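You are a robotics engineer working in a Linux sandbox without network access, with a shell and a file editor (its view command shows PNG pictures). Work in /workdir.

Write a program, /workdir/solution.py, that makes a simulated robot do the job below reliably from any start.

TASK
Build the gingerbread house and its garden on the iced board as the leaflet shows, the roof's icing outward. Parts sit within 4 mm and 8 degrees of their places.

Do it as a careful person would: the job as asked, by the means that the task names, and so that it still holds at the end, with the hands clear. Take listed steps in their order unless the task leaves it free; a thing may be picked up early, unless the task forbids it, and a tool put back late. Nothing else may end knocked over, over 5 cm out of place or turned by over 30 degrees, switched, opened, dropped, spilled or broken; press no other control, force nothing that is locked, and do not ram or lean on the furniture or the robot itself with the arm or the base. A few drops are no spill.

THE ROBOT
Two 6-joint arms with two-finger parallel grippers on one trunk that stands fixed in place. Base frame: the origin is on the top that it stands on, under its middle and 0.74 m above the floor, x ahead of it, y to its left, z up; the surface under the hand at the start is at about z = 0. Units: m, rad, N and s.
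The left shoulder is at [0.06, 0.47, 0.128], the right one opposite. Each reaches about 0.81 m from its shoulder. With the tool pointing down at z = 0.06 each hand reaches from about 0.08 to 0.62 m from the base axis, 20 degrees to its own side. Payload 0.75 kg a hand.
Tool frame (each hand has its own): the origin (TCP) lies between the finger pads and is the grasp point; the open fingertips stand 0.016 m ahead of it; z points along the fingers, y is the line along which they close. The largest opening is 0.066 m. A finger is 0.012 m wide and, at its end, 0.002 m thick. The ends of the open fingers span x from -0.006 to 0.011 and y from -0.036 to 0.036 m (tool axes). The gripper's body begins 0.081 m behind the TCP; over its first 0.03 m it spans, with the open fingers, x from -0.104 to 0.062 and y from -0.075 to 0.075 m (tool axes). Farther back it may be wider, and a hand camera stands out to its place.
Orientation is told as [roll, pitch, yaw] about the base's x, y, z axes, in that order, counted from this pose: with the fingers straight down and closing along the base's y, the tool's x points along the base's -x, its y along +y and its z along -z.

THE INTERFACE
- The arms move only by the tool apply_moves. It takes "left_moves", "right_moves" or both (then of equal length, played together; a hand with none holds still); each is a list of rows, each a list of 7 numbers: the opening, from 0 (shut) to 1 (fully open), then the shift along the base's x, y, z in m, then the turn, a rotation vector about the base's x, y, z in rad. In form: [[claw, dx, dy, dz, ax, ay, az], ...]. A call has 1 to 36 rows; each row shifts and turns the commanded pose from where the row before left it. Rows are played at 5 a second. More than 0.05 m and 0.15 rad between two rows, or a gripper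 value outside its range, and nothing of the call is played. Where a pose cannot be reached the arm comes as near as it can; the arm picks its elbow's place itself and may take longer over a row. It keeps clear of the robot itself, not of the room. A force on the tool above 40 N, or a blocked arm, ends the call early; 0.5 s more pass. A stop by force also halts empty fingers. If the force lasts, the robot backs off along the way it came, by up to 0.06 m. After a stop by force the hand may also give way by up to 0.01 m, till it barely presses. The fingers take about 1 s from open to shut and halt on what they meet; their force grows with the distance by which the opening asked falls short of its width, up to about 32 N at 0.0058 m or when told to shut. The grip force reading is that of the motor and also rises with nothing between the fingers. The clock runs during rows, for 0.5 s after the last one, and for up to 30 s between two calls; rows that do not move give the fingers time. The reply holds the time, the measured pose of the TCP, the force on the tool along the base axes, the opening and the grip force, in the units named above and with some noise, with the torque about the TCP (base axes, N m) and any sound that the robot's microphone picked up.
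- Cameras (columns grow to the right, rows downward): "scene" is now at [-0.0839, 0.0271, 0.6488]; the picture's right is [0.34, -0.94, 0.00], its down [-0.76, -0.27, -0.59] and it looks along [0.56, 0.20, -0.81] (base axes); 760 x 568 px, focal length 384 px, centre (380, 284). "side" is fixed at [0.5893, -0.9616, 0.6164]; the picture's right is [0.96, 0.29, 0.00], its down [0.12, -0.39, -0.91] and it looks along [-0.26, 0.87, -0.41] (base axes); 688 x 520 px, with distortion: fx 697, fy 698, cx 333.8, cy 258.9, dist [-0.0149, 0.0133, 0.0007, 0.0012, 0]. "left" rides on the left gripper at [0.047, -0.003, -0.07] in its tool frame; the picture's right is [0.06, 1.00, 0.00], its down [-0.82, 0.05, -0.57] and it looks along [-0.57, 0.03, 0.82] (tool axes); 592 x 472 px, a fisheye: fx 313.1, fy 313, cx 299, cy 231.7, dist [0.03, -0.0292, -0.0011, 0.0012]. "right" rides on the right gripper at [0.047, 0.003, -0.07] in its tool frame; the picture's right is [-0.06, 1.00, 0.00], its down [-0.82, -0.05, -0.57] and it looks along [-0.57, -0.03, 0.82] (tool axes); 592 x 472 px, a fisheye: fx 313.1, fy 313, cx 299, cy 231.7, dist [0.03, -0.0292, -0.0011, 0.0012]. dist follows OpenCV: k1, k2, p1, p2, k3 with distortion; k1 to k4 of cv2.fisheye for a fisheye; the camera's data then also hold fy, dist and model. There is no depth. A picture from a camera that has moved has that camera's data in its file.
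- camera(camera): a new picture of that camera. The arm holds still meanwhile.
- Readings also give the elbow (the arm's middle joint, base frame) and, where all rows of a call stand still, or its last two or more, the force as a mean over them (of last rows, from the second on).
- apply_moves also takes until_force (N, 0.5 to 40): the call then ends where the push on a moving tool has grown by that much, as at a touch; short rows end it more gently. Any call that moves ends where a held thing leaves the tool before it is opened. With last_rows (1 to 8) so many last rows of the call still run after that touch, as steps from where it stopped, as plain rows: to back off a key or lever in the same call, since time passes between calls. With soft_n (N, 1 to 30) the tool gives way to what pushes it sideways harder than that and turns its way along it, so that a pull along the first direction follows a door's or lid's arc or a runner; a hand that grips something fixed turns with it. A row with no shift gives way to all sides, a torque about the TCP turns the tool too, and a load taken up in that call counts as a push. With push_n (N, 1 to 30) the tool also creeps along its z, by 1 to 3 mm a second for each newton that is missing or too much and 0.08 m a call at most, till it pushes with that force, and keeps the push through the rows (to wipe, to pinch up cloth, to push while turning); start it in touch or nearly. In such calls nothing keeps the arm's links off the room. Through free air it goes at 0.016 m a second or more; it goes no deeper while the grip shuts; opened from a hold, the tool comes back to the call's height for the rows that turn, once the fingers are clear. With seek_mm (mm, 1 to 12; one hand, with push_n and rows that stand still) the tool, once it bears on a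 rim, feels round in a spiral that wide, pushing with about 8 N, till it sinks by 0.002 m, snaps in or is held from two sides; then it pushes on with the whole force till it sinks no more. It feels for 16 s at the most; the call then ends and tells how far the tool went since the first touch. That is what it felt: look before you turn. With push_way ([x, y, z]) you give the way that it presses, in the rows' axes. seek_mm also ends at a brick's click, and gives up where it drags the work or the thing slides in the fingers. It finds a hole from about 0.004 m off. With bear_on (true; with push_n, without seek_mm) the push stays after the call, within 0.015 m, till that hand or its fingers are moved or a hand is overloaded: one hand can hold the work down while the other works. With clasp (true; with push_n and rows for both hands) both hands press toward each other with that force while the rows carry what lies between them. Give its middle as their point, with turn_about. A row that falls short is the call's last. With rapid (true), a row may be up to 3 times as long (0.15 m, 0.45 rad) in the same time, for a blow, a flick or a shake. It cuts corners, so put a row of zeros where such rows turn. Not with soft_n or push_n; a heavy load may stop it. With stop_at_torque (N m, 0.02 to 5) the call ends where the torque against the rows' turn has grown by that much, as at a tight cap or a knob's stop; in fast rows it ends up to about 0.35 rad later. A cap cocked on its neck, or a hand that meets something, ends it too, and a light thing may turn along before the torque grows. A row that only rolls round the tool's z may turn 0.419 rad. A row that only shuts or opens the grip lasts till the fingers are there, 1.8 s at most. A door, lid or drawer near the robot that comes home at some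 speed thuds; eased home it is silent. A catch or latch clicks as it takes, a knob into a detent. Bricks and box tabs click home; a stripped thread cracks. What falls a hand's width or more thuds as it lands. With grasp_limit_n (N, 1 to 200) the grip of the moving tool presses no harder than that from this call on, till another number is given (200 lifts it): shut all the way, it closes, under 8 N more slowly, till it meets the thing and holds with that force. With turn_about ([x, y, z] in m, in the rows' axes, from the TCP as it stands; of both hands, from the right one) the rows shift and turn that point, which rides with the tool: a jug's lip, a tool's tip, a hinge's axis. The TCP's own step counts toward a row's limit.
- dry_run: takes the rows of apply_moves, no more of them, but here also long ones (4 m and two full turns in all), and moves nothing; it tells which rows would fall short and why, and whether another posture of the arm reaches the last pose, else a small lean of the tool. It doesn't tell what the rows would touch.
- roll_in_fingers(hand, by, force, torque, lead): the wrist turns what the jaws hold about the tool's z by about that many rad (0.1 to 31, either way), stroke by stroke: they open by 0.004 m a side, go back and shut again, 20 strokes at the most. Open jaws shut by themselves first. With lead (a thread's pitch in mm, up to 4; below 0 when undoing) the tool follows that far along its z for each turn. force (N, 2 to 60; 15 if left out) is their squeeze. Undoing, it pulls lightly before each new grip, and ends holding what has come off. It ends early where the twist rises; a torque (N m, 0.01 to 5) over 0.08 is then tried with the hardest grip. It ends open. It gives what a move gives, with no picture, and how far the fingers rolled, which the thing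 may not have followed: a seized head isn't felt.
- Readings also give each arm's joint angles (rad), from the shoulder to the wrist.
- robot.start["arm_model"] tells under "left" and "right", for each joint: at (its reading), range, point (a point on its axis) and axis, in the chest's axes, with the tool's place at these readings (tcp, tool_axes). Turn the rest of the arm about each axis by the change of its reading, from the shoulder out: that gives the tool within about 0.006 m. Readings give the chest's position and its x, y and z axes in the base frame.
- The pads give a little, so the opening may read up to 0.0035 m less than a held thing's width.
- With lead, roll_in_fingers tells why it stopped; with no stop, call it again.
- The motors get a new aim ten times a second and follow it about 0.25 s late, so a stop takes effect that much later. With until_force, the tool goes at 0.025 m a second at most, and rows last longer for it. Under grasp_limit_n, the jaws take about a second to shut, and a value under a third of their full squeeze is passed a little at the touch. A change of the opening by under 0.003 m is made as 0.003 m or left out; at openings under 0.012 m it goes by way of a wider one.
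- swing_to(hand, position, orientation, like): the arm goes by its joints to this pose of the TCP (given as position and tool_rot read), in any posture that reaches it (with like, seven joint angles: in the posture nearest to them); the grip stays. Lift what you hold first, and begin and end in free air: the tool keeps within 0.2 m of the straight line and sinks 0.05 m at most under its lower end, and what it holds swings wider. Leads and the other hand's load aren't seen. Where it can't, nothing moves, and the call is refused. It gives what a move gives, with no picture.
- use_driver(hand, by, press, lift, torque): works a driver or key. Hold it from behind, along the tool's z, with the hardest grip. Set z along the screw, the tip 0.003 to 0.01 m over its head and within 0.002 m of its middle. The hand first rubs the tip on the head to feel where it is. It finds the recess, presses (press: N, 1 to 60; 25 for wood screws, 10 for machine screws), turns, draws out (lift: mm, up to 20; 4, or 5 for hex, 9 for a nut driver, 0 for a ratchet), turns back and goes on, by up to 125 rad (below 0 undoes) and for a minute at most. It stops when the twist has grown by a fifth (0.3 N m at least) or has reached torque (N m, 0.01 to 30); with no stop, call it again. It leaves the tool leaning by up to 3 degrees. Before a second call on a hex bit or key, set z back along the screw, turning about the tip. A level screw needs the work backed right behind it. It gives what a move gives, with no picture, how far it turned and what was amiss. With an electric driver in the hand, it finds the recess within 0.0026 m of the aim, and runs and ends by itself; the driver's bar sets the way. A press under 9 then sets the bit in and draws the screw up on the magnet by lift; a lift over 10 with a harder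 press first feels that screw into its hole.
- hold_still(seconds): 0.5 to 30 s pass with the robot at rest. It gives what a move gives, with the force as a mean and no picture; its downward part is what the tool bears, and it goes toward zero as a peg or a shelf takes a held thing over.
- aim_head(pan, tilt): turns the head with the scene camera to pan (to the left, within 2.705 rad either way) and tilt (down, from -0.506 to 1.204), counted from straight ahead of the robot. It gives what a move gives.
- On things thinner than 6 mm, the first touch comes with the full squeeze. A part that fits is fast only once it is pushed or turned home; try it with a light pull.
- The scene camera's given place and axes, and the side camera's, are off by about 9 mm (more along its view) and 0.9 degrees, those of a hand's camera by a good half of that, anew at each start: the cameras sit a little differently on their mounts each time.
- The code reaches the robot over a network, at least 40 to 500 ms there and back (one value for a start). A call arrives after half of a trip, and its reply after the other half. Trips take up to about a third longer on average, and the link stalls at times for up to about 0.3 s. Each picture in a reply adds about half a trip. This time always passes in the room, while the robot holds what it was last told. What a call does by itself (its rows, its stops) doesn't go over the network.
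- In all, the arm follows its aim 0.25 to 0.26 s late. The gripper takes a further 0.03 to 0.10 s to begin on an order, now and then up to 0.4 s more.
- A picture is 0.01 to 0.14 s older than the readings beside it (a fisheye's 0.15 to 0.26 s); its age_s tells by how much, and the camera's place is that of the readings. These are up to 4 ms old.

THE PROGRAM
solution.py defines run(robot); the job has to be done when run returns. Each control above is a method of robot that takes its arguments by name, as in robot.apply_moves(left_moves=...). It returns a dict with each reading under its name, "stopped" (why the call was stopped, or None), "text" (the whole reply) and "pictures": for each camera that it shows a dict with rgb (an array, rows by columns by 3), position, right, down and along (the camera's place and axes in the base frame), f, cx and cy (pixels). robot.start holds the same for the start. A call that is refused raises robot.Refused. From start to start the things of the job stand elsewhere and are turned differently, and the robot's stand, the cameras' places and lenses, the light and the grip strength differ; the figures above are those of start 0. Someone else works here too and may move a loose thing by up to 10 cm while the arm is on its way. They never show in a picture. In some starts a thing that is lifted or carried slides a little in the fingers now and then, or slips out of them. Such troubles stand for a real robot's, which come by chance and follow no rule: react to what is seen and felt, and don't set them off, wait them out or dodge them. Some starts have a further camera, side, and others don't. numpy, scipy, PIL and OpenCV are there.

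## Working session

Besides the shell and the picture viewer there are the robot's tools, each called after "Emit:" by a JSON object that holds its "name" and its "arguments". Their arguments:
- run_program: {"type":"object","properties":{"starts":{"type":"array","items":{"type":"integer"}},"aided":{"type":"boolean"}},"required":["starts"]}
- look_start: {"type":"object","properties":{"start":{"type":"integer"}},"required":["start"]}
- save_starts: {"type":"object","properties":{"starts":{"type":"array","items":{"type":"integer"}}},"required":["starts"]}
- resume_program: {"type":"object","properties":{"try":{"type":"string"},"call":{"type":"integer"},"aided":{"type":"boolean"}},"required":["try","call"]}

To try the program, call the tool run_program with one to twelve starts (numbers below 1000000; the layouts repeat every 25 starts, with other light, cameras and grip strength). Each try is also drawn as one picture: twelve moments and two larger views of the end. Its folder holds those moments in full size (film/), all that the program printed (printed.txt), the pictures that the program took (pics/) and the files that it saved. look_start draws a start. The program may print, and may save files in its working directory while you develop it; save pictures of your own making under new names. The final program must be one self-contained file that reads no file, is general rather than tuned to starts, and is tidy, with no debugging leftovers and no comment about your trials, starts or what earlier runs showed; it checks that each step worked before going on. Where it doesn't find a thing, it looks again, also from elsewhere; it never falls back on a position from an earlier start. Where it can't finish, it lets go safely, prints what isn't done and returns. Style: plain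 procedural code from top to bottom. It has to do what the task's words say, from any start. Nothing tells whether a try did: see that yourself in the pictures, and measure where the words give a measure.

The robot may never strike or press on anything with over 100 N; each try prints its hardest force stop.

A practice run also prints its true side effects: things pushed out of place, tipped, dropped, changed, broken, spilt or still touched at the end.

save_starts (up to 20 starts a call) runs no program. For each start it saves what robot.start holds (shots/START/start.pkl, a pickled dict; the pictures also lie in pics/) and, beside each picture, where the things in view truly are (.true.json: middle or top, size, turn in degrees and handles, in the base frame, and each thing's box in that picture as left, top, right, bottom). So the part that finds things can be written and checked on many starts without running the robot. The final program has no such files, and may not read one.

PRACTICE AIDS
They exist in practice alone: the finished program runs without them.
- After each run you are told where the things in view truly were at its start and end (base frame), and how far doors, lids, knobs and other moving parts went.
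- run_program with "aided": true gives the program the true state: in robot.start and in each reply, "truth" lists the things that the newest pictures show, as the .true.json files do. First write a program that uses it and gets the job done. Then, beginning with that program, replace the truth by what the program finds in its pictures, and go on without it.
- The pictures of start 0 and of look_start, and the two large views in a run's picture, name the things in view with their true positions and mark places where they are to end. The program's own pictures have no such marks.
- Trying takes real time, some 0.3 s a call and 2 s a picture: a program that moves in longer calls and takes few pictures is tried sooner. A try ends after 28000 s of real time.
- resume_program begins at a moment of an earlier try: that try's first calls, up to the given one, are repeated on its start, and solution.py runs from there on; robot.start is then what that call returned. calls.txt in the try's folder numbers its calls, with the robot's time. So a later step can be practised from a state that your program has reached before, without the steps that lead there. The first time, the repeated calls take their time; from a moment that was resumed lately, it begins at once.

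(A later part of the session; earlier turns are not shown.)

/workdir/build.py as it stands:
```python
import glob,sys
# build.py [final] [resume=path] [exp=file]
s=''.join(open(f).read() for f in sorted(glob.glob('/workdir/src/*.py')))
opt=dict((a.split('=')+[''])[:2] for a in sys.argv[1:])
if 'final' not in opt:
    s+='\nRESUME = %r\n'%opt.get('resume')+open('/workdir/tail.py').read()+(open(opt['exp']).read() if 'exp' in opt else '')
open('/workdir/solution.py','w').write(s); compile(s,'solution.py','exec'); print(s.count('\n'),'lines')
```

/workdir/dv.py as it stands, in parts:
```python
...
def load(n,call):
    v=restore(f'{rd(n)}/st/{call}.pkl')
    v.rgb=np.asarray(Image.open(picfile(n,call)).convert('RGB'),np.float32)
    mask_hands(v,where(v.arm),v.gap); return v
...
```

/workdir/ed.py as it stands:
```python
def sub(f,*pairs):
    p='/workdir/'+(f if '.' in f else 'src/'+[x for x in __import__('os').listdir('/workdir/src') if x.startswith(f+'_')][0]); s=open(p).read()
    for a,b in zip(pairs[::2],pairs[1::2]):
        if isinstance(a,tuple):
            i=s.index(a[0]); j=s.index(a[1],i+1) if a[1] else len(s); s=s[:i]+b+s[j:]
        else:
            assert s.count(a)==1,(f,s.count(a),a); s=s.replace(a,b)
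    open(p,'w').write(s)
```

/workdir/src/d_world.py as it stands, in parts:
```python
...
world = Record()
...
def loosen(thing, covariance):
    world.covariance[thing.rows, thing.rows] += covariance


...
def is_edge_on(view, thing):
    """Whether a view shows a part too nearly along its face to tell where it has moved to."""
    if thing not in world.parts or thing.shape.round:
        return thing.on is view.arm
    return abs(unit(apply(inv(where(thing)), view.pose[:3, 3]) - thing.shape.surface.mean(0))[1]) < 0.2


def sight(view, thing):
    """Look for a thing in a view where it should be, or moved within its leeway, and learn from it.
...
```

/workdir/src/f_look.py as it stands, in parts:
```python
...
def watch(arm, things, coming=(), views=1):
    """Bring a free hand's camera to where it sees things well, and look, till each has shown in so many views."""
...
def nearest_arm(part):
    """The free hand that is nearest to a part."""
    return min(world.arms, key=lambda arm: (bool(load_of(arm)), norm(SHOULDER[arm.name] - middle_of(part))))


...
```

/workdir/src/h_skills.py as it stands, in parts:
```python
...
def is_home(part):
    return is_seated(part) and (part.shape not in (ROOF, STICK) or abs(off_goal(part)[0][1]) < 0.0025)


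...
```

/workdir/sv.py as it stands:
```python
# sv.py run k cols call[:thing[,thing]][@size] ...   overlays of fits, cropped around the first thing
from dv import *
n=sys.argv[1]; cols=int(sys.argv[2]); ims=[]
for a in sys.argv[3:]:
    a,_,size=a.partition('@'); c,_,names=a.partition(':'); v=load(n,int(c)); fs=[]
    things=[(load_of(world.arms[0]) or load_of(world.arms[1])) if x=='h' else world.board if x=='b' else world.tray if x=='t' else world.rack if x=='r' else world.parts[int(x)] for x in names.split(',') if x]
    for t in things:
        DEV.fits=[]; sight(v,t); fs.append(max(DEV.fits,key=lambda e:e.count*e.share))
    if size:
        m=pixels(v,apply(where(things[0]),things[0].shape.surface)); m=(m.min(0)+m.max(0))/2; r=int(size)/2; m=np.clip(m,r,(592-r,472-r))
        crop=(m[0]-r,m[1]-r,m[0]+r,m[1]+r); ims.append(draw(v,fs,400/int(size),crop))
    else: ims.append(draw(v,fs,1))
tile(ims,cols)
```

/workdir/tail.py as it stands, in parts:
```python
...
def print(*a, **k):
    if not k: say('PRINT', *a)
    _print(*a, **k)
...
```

```bash
cd /workdir && cat src/a_base.py | sed -n 60,200p; python3 sv.py 029_start5478 3 345:t 347:t 350:t 352:t 361:t 364:t
```

```text
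    pose[:3, :3] = cv2.Rodrigues(np.array(vector[3:], float))[0]
    return pose


def to_vector(pose):
    return np.r_[pose[:3, 3], Rotation.from_matrix(pose[:3, :3]).as_rotvec()]


def from_axes(x, z, origin):
    """The pose with this z axis and with its x axis as near to x as can be."""
    z = unit(np.array(z, float))
    x = unit(np.array(x, float) - z * np.dot(x, z))
    pose = shift(*origin)
    pose[:3, :3] = np.c_[x, np.cross(z, x), z]
    return pose


def apply(pose, points):
    return np.asarray(points) @ pose[:3, :3].T + pose[:3, 3]


def unit(vectors):
    return vectors / (norm(vectors, axis=-1, keepdims=True) + 1e-12)


def heading(pose):
    return np.arctan2(pose[1, 0], pose[0, 0])


def levelled(pose):
    """The same place and heading, standing flat on the table."""
    return shift(pose[0, 3], pose[1, 3]) @ turn("z", heading(pose))


def apart(a, b):
    """The distance and the angle between two poses."""
    difference = to_vector(inv(a) @ b)
    return norm(difference[:3]), norm(difference[3:])


# ---------------------------------------------------------------- arm kinematics

SHOULDER = {"left": np.array([0.06, 0.47, 0.128]), "right": np.array([0.06, -0.47, 0.128])}
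JOINT_SIGN = {"left": np.array([-1, 1, 1, -1, 1, -1]), "right": np.ones(6)}
JOINT_LOW = np.array([-2.5, -1.75, 0.6, -2.0, 0.22, -2.97])      # short of a straight elbow or wrist
JOINT_HIGH = np.array([2.5, 1.17, 3.0, 2.0, 2.15, 2.97])
UPPER_ARM, UPPER_BEND, FOREARM, WRIST_TO_TCP = np.hypot(0.06, 0.3), np.arctan2(0.06, 0.3), 0.3, 0.2
DOWN = np.diag([-1.0, 1.0, -1.0, 1.0])


def links(hand, q):
    """The poses of the elbow, the wrist and the tool at the joint angles q."""
    elbow = shift(*SHOULDER[hand]) @ turn("z", q[0]) @ turn("y", q[1]) @ shift(0.06, 0, 0.3) @ turn("y", q[2])
    wrist = elbow @ shift(z=FOREARM) @ turn("z", q[3]) @ turn("y", q[4])
    return elbow, wrist, wrist @ turn("z", q[5]) @ shift(z=WRIST_TO_TCP)


def forward(hand, q):
    return links(hand, q)[2]


def inverse(hand, tool, near=None):
    """The joint angles for a tool pose, elbow up, or None where the wrist is out of reach.

    With near, they are those of the same posture; otherwise the wrist bends downward."""
    wrist = tool[:3, 3] - WRIST_TO_TCP * tool[:3, 2] - SHOULDER[hand]
    distance = norm(wrist)
    bend = (distance ** 2 - UPPER_ARM ** 2 - FOREARM ** 2) / (2 * UPPER_ARM * FOREARM)
    if abs(bend) > 1:
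        return None
    bend = np.arccos(bend)
    lead = np.arctan2(FOREARM * np.sin(bend), UPPER_ARM + FOREARM * np.cos(bend))
    q = np.zeros(6)
    q[:3] = np.arctan2(wrist[1], wrist[0]), np.arccos(wrist[2] / distance) - lead - UPPER_BEND, bend + UPPER_BEND
    rest = (turn("z", q[0]) @ turn("y", q[1] + q[2]))[:3, :3].T @ tool[:3, :3]
    options = []
    for s in (1, -1):
        q[3:] = (np.arctan2(s * rest[1, 2], s * rest[0, 2]), s * np.arccos(np.clip(rest[2, 2], -1, 1)),
                 np.arctan2(s * rest[2, 1], -s * rest[2, 0]))
        options.append(q.copy() if near is None else near + (q - near + np.pi) % (2 * np.pi) - np.pi)
    return options[0] if near is None else min(options, key=lambda option: norm(option - near))


# ---------------------------------------------------------------- cameras

def fisheye_gain(k, angle):
    square = angle * angle
    return 1 + square * (k[0] + square * (k[1] + square * (k[2] + square * k[3])))


def project(view, points):
    """The pixels of points that are given in the camera's frame."""
    if view.fisheye:
        radius = np.hypot(points[..., 0], points[..., 1]) + 1e-12
        angle = np.minimum(np.arctan2(radius, points[..., 2]), 1.5)
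        scale = angle * fisheye_gain(view.dist, angle) / radius
    else:
        scale = 1 / np.maximum(points[..., 2], 1e-3)
    return points[..., :2] * scale[..., None] * view.focal + view.centre


def pixels(view, points):
    """The pixels of points that are given in the base frame."""
    return project(view, apply(inv(view.pose), points))


def rays(view, spots):
    """Unit directions through pixels, in the base frame."""
    flat = (np.asarray(spots, float) - view.centre) / view.focal
    radius = norm(flat, axis=-1, keepdims=True) + 1e-12
    angle = radius if view.fisheye else np.arctan(radius)
    for _ in range(8 if view.fisheye else 0):
        angle = np.minimum(radius / fisheye_gain(view.dist, angle), 1.5)
    return np.concatenate([flat / radius * np.sin(angle), np.cos(angle)], -1) @ view.pose[:3, :3].T


def in_frame(view, spots, border=4):
    height, width = view.rgb.shape[:2]
    inside = ((spots > border) & (spots < (width - 1 - border, height - 1 - border))).all(-1)
    return inside & (norm(spots - view.centre, axis=-1) < 318) if view.fisheye else inside


def sample(image, spots, order=1):
    if image.ndim == 3:
        return np.stack([sample(image[..., c], spots, order) for c in range(image.shape[2])], -1)
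    return map_coordinates(image, [spots[..., 1], spots[..., 0]], order=order, mode="nearest")


def make_view(picture):
    rgb = np.asarray(picture["rgb"], np.float32)
    return Record(rgb=rgb, hidden=np.zeros(rgb.shape[:2], np.uint8),
                  pose=from_axes(picture["right"], picture["along"], picture["position"]),
                  fisheye=picture.get("model") == "fisheye", dist=picture.get("dist"),
                  focal=np.array([picture["f"], picture.get("fy", picture["f"])]),
                  centre=np.array([picture["cx"], picture["cy"]]))
[0]   sight 345l tray ok 195/0.59s9 199/0.60s10 199/0.60s10 199/0.61s10 [ 2.2 -4.9  0.6 -0.2 -0.1 -0.8] 
[0]   sight 347l tray NO 43/1.00s-1 44/1.00s-1 44/1.00s-1 44/1.00s-1 
[0]   sight 350r tray NO 14/1.00s-1 14/1.00s-1 14/1.00s-1 14/1.00s-1 
[0]   sight 352l tray NO 6/0.75s-1 6/0.75s-1 6/0.75s-1 6/0.75s-1 
[0]   sight 361l tray NO 16/1.00s-1 16/1.00s-1 16/1.00s-1 16/1.00s-1 
[0]   sight 364r tray ok 60/0.94s11 [ 0.6 -3.2  0.9 -0.2 -0.1 -0.4] 
```

View /workdir/v/a.png

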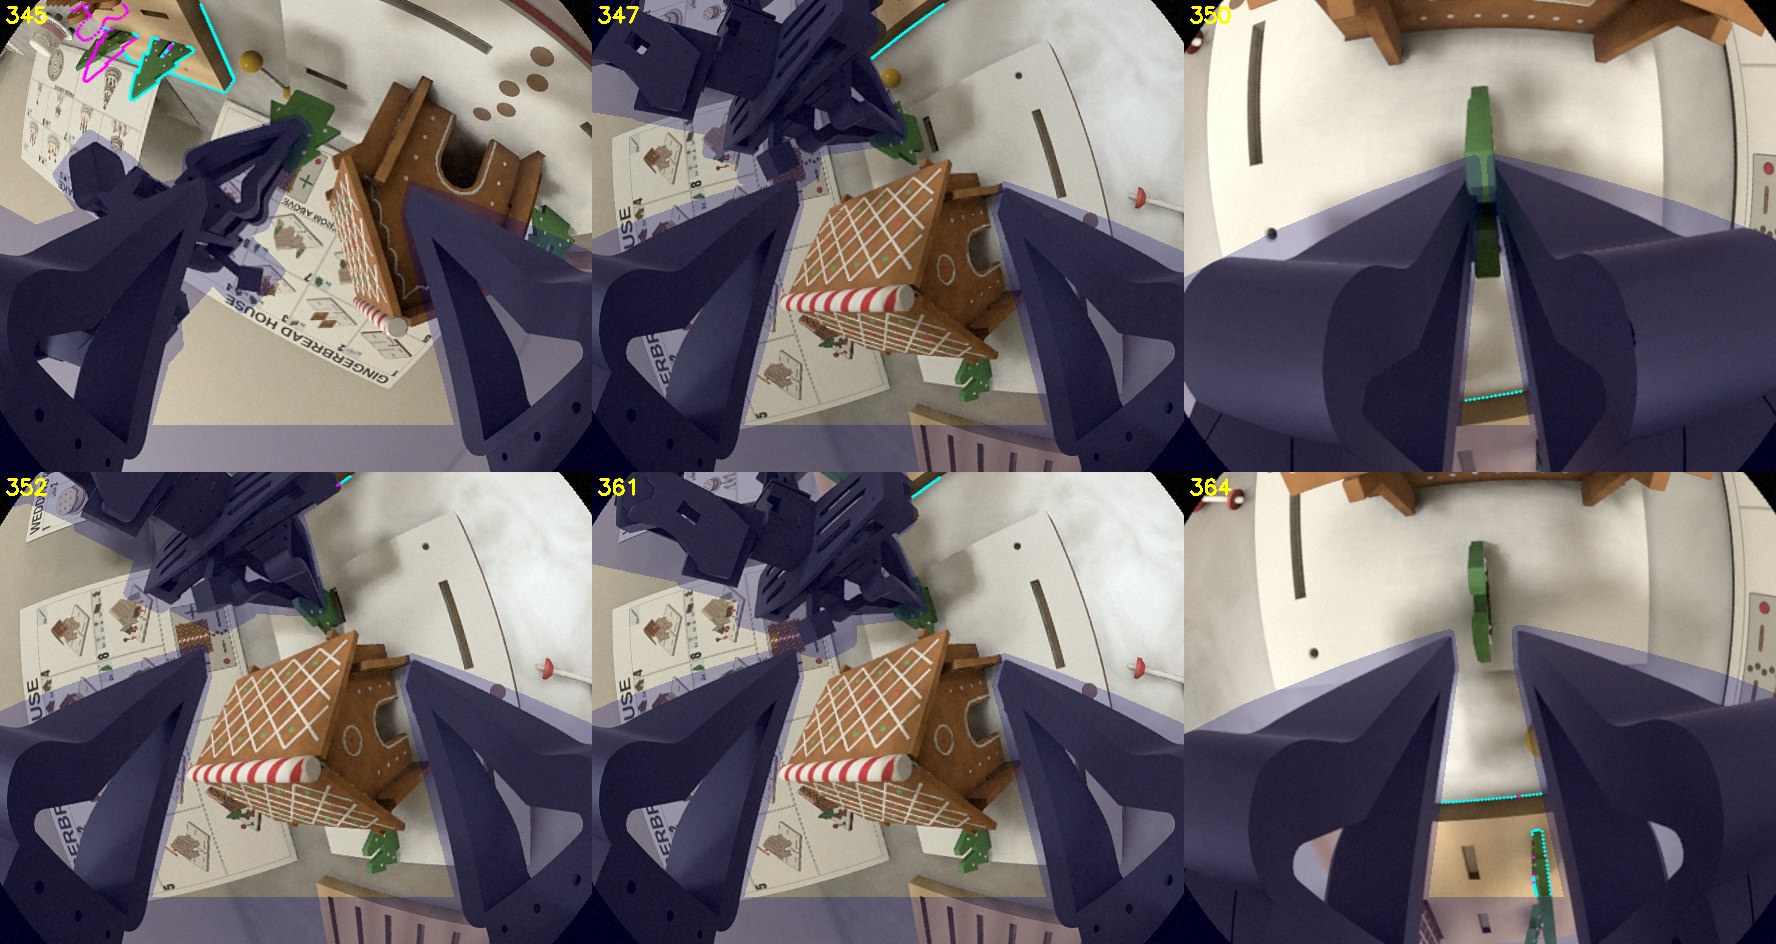

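```bash
cd /workdir && cat tail.py | head -150; python3 - <<'E'
import pickle
m=pickle.load(open('runs/029_start5478/moves.pkl','rb'))
print(type(m),len(m))
for x in m:
    if isinstance(x,(tuple,list)) and x[0] in (339,340,341,342,343): print(str(x)[:1800]); print()
E
```

```text
# ================================================================ DEV TAIL
import pickle, time, sys, os, traceback, io
np.set_printoptions(precision=1, suppress=True, linewidth=200)
DEV = Record(calls=0, pic=0, truth=None, log=None, t0=time.time(), moves=[], truths={})
def mm(p): return np.round(to_vector(p) * np.r_[[1000] * 3, [1 / DEG] * 3], 2)
def say(*a):
    if DEV.log is None: DEV.log = open('log.txt', 'w')
    print(f'[{DEV.calls}]', *a, file=DEV.log, flush=True)
SHAPES = {k: v for k, v in list(globals().items()) if isinstance(v, Record) and hasattr(v, 'edges')}
SHAPES.update(LOLLIPOPS)
class _P(pickle.Pickler):
    def persistent_id(s, o):
        if isinstance(o, Record):
            for k, v in SHAPES.items():
                if v is o: return k
        if isinstance(o, _Robot): return 'robot'
        if isinstance(o, np.ndarray) and o.ndim >= 2 and o.shape[:2] == (472, 592): return 'img%d' % o.ndim
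    def reducer_override(s, o):
        if o is Record: return eval, ('Record',)
        return NotImplemented
class _U(pickle.Unpickler):
    def persistent_load(s, k): return None if k == 'robot' else np.zeros((472, 592, 3), np.float32) if k == 'img3' else np.zeros((472, 592), np.uint8) if k == 'img2' else SHAPES[k]
    def find_class(s, m, n):
        return (lambda _: Record) if n == 'eval' else super().find_class(m, n)
def dump(path, extra=None):
    os.makedirs(os.path.dirname(path), exist_ok=True)
    with open(path, 'wb') as f: _P(f, 4).dump((vars(world), extra))
def restore(path):
    d, extra = _U(open(path, 'rb')).load(); vars(world).clear(); vars(world).update(d)
    for a in world.arms: vars(a).setdefault("trail", []); vars(a).setdefault("refused", [])
    for p in world.parts: vars(p).setdefault("tried", []); vars(p).setdefault("troubles", 0); vars(p).setdefault("origin", (p.on, p.local))
    return extra
class _Robot:
    def __init__(s, r): s.r = r; s.start = r.start; s.Refused = r.Refused
    def __getattr__(s, n):
        f = getattr(s.r, n)
        def g(**k):
            DEV.calls += 1
            r = f(**k)
            if n == 'apply_moves':
                DEV.reply = r
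                h = 'left' if 'left_moves' in k else 'right'
                DEV.moves.append((DEV.calls, h, len(k[h + '_moves']), r['time'], world.arms[h == 'right'].aim.copy(), joint_reading(r, h), r[h + '_ft_force'], r[h + '_finger_gap']))
                extra = [l for l in r['text'].split('\n') if any(w in l.lower() for w in ('sound', 'hear', 'short', 'could not', 'thud', 'crack'))]
                if r['stopped'] or extra: say('REPLY', r['stopped'], extra)
            if r.get('truth'): DEV.truth = r['truth']; DEV.truths[DEV.calls] = r['truth']
            return r
        return g
def wrap(name):
    def deco(f):
        if name not in globals(): return
        g = globals()[name]
        globals()[name] = lambda *a, **k: f(g, *a, **k)
    return deco
@wrap('photograph')
def _(g, arm):
    v = g(arm); v.call = DEV.calls; dump(f'st/{DEV.calls}.pkl', v); cv2.imwrite(f'st/{DEV.calls}.png', np.uint8(v.rgb[..., ::-1]), [cv2.IMWRITE_PNG_COMPRESSION, 1]); return v
@wrap('sight')
def _(g, view, thing, *a, **k):
    DEV.fits = []; before = inv(view.pose) @ where(thing); DEV.sur = -1; eye = apply(inv(where(thing)), view.pose[:3, 3]) * 100
    ok = g(view, thing, *a, **k)
    say(f'  sight {view.call}{view.arm.name[0]} {thing.name}', 'ok' if ok else 'NO', ' '.join(f'{r.count}/{r.share:.2f}s{getattr(r, "sur", -1):.0f}' for r in DEV.fits), *((mm(inv(before) @ inv(view.pose) @ where(thing)),) if ok else ()), 'eye%d,%d,%d' % tuple(eye) if thing in world.parts else '')
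    return ok
@wrap('surprise')
def _(g, *a):
    DEV.sur = a[2].sur = g(*a); return DEV.sur
@wrap('fit')
def _(g, *a, **k):
    r = g(*a, **k); getattr(DEV, 'fits', []).append(r); return r
@wrap('sight_fingers')
def _(g, view):
    DEV.fits = []; g(view); say(f'  fingers {view.call}{view.arm.name[0]}', ' '.join(f'{r.count}/{r.share:.2f}' for r in DEV.fits), mm(inv(view.arm.mount) @ view.arm.camera.local))
@wrap('discover')
def _(g, view, thing, *a):
    DEV.fits = []; ok = g(view, thing, *a); say(f'  discover {view.call}{view.arm.name[0]} {thing.name}', ok, ' '.join(f'{r.count}/{r.share:.2f}' for r in DEV.fits), mm(where(thing)) if ok else ''); return ok
@wrap('travel')
def _(g, arm, goal, *a):
    t = time.process_time(); g(arm, goal, *a); say(f'travel {arm.name}', mm(where(arm))[:3], 'err', mm(inv(forward(arm.name, goal)) @ arm.on.local), f'cpu {time.process_time() - t:.1f}')
@wrap('survey')
def _(g):
    r = g()
    for a in world.arms: say(a.name, 'offsets', a.offsets / DEG, 'sd', np.sqrt(np.diag(world.covariance)[a.on.rows]) / DEG)
    for t in solids(world.parts): say(t.name, mm(where(t)))
    say('side wall', world.side_wall); ck('surveyed')
    return r
def ck(tag):
    dump(f'ck/{DEV.calls}.pkl'); say('=== CK', DEV.calls, tag, 't', round(time.time() - DEV.t0))
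@wrap('take')
def _(g, part, hold):
    ck(f'take {part.name} {hold.arm.name} grip {mm(hold.grip.pose @ PINCH)} cost {hold.cost:.1f}'); g(part, hold)
@wrap('set_down')
def _(g, part, hold):
    ck(f'set_down {part.name} {hold.arm.name} q {hold.q}'); g(part, hold); result(part)
@wrap('nudge')
def _(g, part):
    ck(f'nudge {part.name}'); g(part); result(part)
@wrap('inspect')
def _(g):
    say('=== INSPECT'); g()
    for p in world.parts: result(p)
@wrap('lay_aside')
def _(g, part):
    ck(f'lay_aside {part.name}'); g(part)
def result(part):
    o, a = off_goal(part); say('RESULT', part.name, 'LOST' * part.lost, o / MM, round(a / DEG, 1), 'true', true_off(part))
def true_of(thing):
    m = apply(where(thing), (0, 0, thing.shape.height / 2)); c = [t for t in DEV.truth or [] if thing.name.split()[-1] in t['name'] and thing.name.split()[0].replace('yellow', '').replace('red', '') in t['name']]
    return min(c, key=lambda t: norm(m - t['centre']), default=None)
def true_off(part):
    b, p = true_of(world.board), true_of(part)
    if not (b and p): return ''
    h = heading(where(world.board)); y = h + (b['yaw'] * DEG - h + np.pi / 2) % np.pi - np.pi / 2; h = np.clip(h, y - .5 * DEG, y + .5 * DEG)
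    return (apply(inv(shift(*b['centre'][:2]) @ turn('z', h)), p['centre']) - apply(part.goal, (0, 0, part.shape.height / 2))) / MM, p['tilt']
@wrap('hand_over')
def _(g, part, h):
    ck(f'hand_over {part.name} grip {mm(h.grip.pose @ PINCH)}'); g(part, h)
@wrap('glide')
def _(g, arm, *tools, **k):
    g(arm, *tools, **k); p = load_of(arm); f = p.local if p else np.eye(4)
    say(f'   glide {arm.name[0]}{"*" * k.get("touching", 0)} err', mm(inv(tools[-1] @ f) @ where(arm) @ f), 'F', DEV.reply[arm.name + '_ft_force'])
@wrap('close_on')
def _(g, arm, *a):
    try: g(arm, *a)
    finally: say('   closed', arm.gap, DEV.reply[arm.name + '_grip_force'])
@wrap('insert')
def _(g, arm, part, goal, way):
    r = g(arm, part, goal, way); say('INSERT', part.name, r, mm(inv(where(world.board) @ goal) @ where(part))); return r
@wrap('spot_lollipop')
def _(g, view, part, share):
    DEV.fits = []; r = g(view, part, share)
    if DEV.fits: say('  spot', view.call, part.name, r, ' '.join(f'{r.count}/{r.share:.2f}' for r in DEV.fits), mm(where(part) @ shift(z=.034))[:3])
    return r
@wrap('spot_fallen')
def _(g, view, part, spot):
    r = g(view, part, spot); t = true_of(part); say('FALLEN', view.call, part.name, r, mm(where(part) @ shift(z=part.shape.height / 2)), t and (t['centre'], t['tilt'])); return r
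@wrap('find_again')
def _(g, part):
    ck(f'find_again {part.name} on {part.on and part.on.name}'); g(part)
_print = print
def print(*a, **k):
    if not k: say('PRINT', *a)
    _print(*a, **k)
_run = run
def run(robot):
    try:
        if RESUME:
            restore(RESUME); world.robot = _Robot(robot); DEV.calls = int(os.path.basename(RESUME)[:-4]); world.robot.start['time'] and take_readings(world.robot.start); (globals().get('experiment') or build)()
        else:
<class 'list'> 453
(340, 'right', 2, 760.9, array([0.67311747, 0.16156037, 1.97317698, 0.27816243, 0.84227359,
       2.05473668]), array([0.67144586, 0.18776084, 1.97500468, 0.27738298, 0.84334117,
       2.05472134]), [4.9, 3.6, 1.2], 0.0044)

(341, 'right', 12, 764.0, array([0.67311747, 0.02428508, 1.78171432, 0.22408952, 1.15444541,
       2.15516113]), array([0.67394663, 0.05301764, 1.79107127, 0.22519269, 1.15512436,
       2.14851998]), [1.1, 1.5, -5.9], 0.0044)

(342, 'right', 20, 768.8, array([0.97820969, 0.68823656, 0.9597256 , 0.14660384, 1.25184365,
       2.55451795]), array([0.97778359, 0.69137581, 0.98286286, 0.14616449, 1.24991302,
       2.55050801]), [-7.7, -12.0, -0.4], 0.0044)

(343, 'right', 5, 770.5, array([1.01773544, 0.79197734, 0.84751935, 0.13854544, 1.25131276,
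       2.60403232]), array([1.02026762, 0.80052034, 0.86062048, 0.1359895 , 1.25229184,
       2.60517399]), [-9.3, -15.7, -2.2], 0.0044)
```

```bash
cd /workdir && python3 - <<'E'
from ed import sub
sub('z','''    """See each part on the board once more."""
''','''    """See each part on the board once more, and from two more sides if it seems to sit wrongly."""
''',
'''        unseen = [other for other in unseen if part.lost or is_edge_on(arm.view, other) or not sight(arm.view, other)]
''','''        unseen = [other for other in unseen if part.lost or is_edge_on(arm.view, other) or not sight(arm.view, other)]
    for part in world.parts:
        if part.on is world.board and not is_home(part):
            look_closely(part)
''',
'''def mend(part):
    """Look closely at a part on the board that seems to sit wrongly; push it to its place or take it up again."""
    part.lost = not watch(nearest_arm(part), [part, world.board], views=2)[0]
''','''def look_closely(part):
    loosen(part, part.leeway)
    part.lost = not watch(nearest_arm(part), [part, world.board], views=2)[0]


def mend(part):
    """Look closely at a part on the board that seems to sit wrongly; push it to its place or take it up again."""
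    look_closely(part)
''')
E
grep -n "INSPECT" -A 200 runs/029_start5859/log.txt | grep "door gable\|INSPECT" | cut -c1-200
```

```text
998:[766] === INSPECT
1004-[768]   sight 768l door gable NO 15/0.52s-1 18/0.49s-1 16/0.50s-1 12/0.55s-1 eye-11,-16,13
1019-[771]   sight 771l door gable ok 31/0.82s3 38/0.78s3 29/0.78s4 29/0.78s4 [-0.   0.2 -0.  -0.1 -0.1  0.1] eye2,-4,23
1030-[773] RESULT door gable  [-1.1  0.2  0.3] 0.4 true 
1043:[773] === INSPECT
1049-[775]   sight 775l door gable ok 21/0.60s6 20/0.57s-1 19/0.58s-1 23/0.79s41 [ 1.1  0.2 -3.5 -1.1 -2.8 -1.4] eye-13,-12,17
1081-[785] RESULT door gable  [-3.1  1.7 -3.4] 3.4 true 
1096-[787] PRINT Not done: door gable, yellow lollipop
```

```bash
cd /workdir && python3 build.py && grep -n '.\{121,\}' src/*.py; python3 -c "import ast;ast.parse(open('solution.py').read())"
```

```text
2305 lines
```

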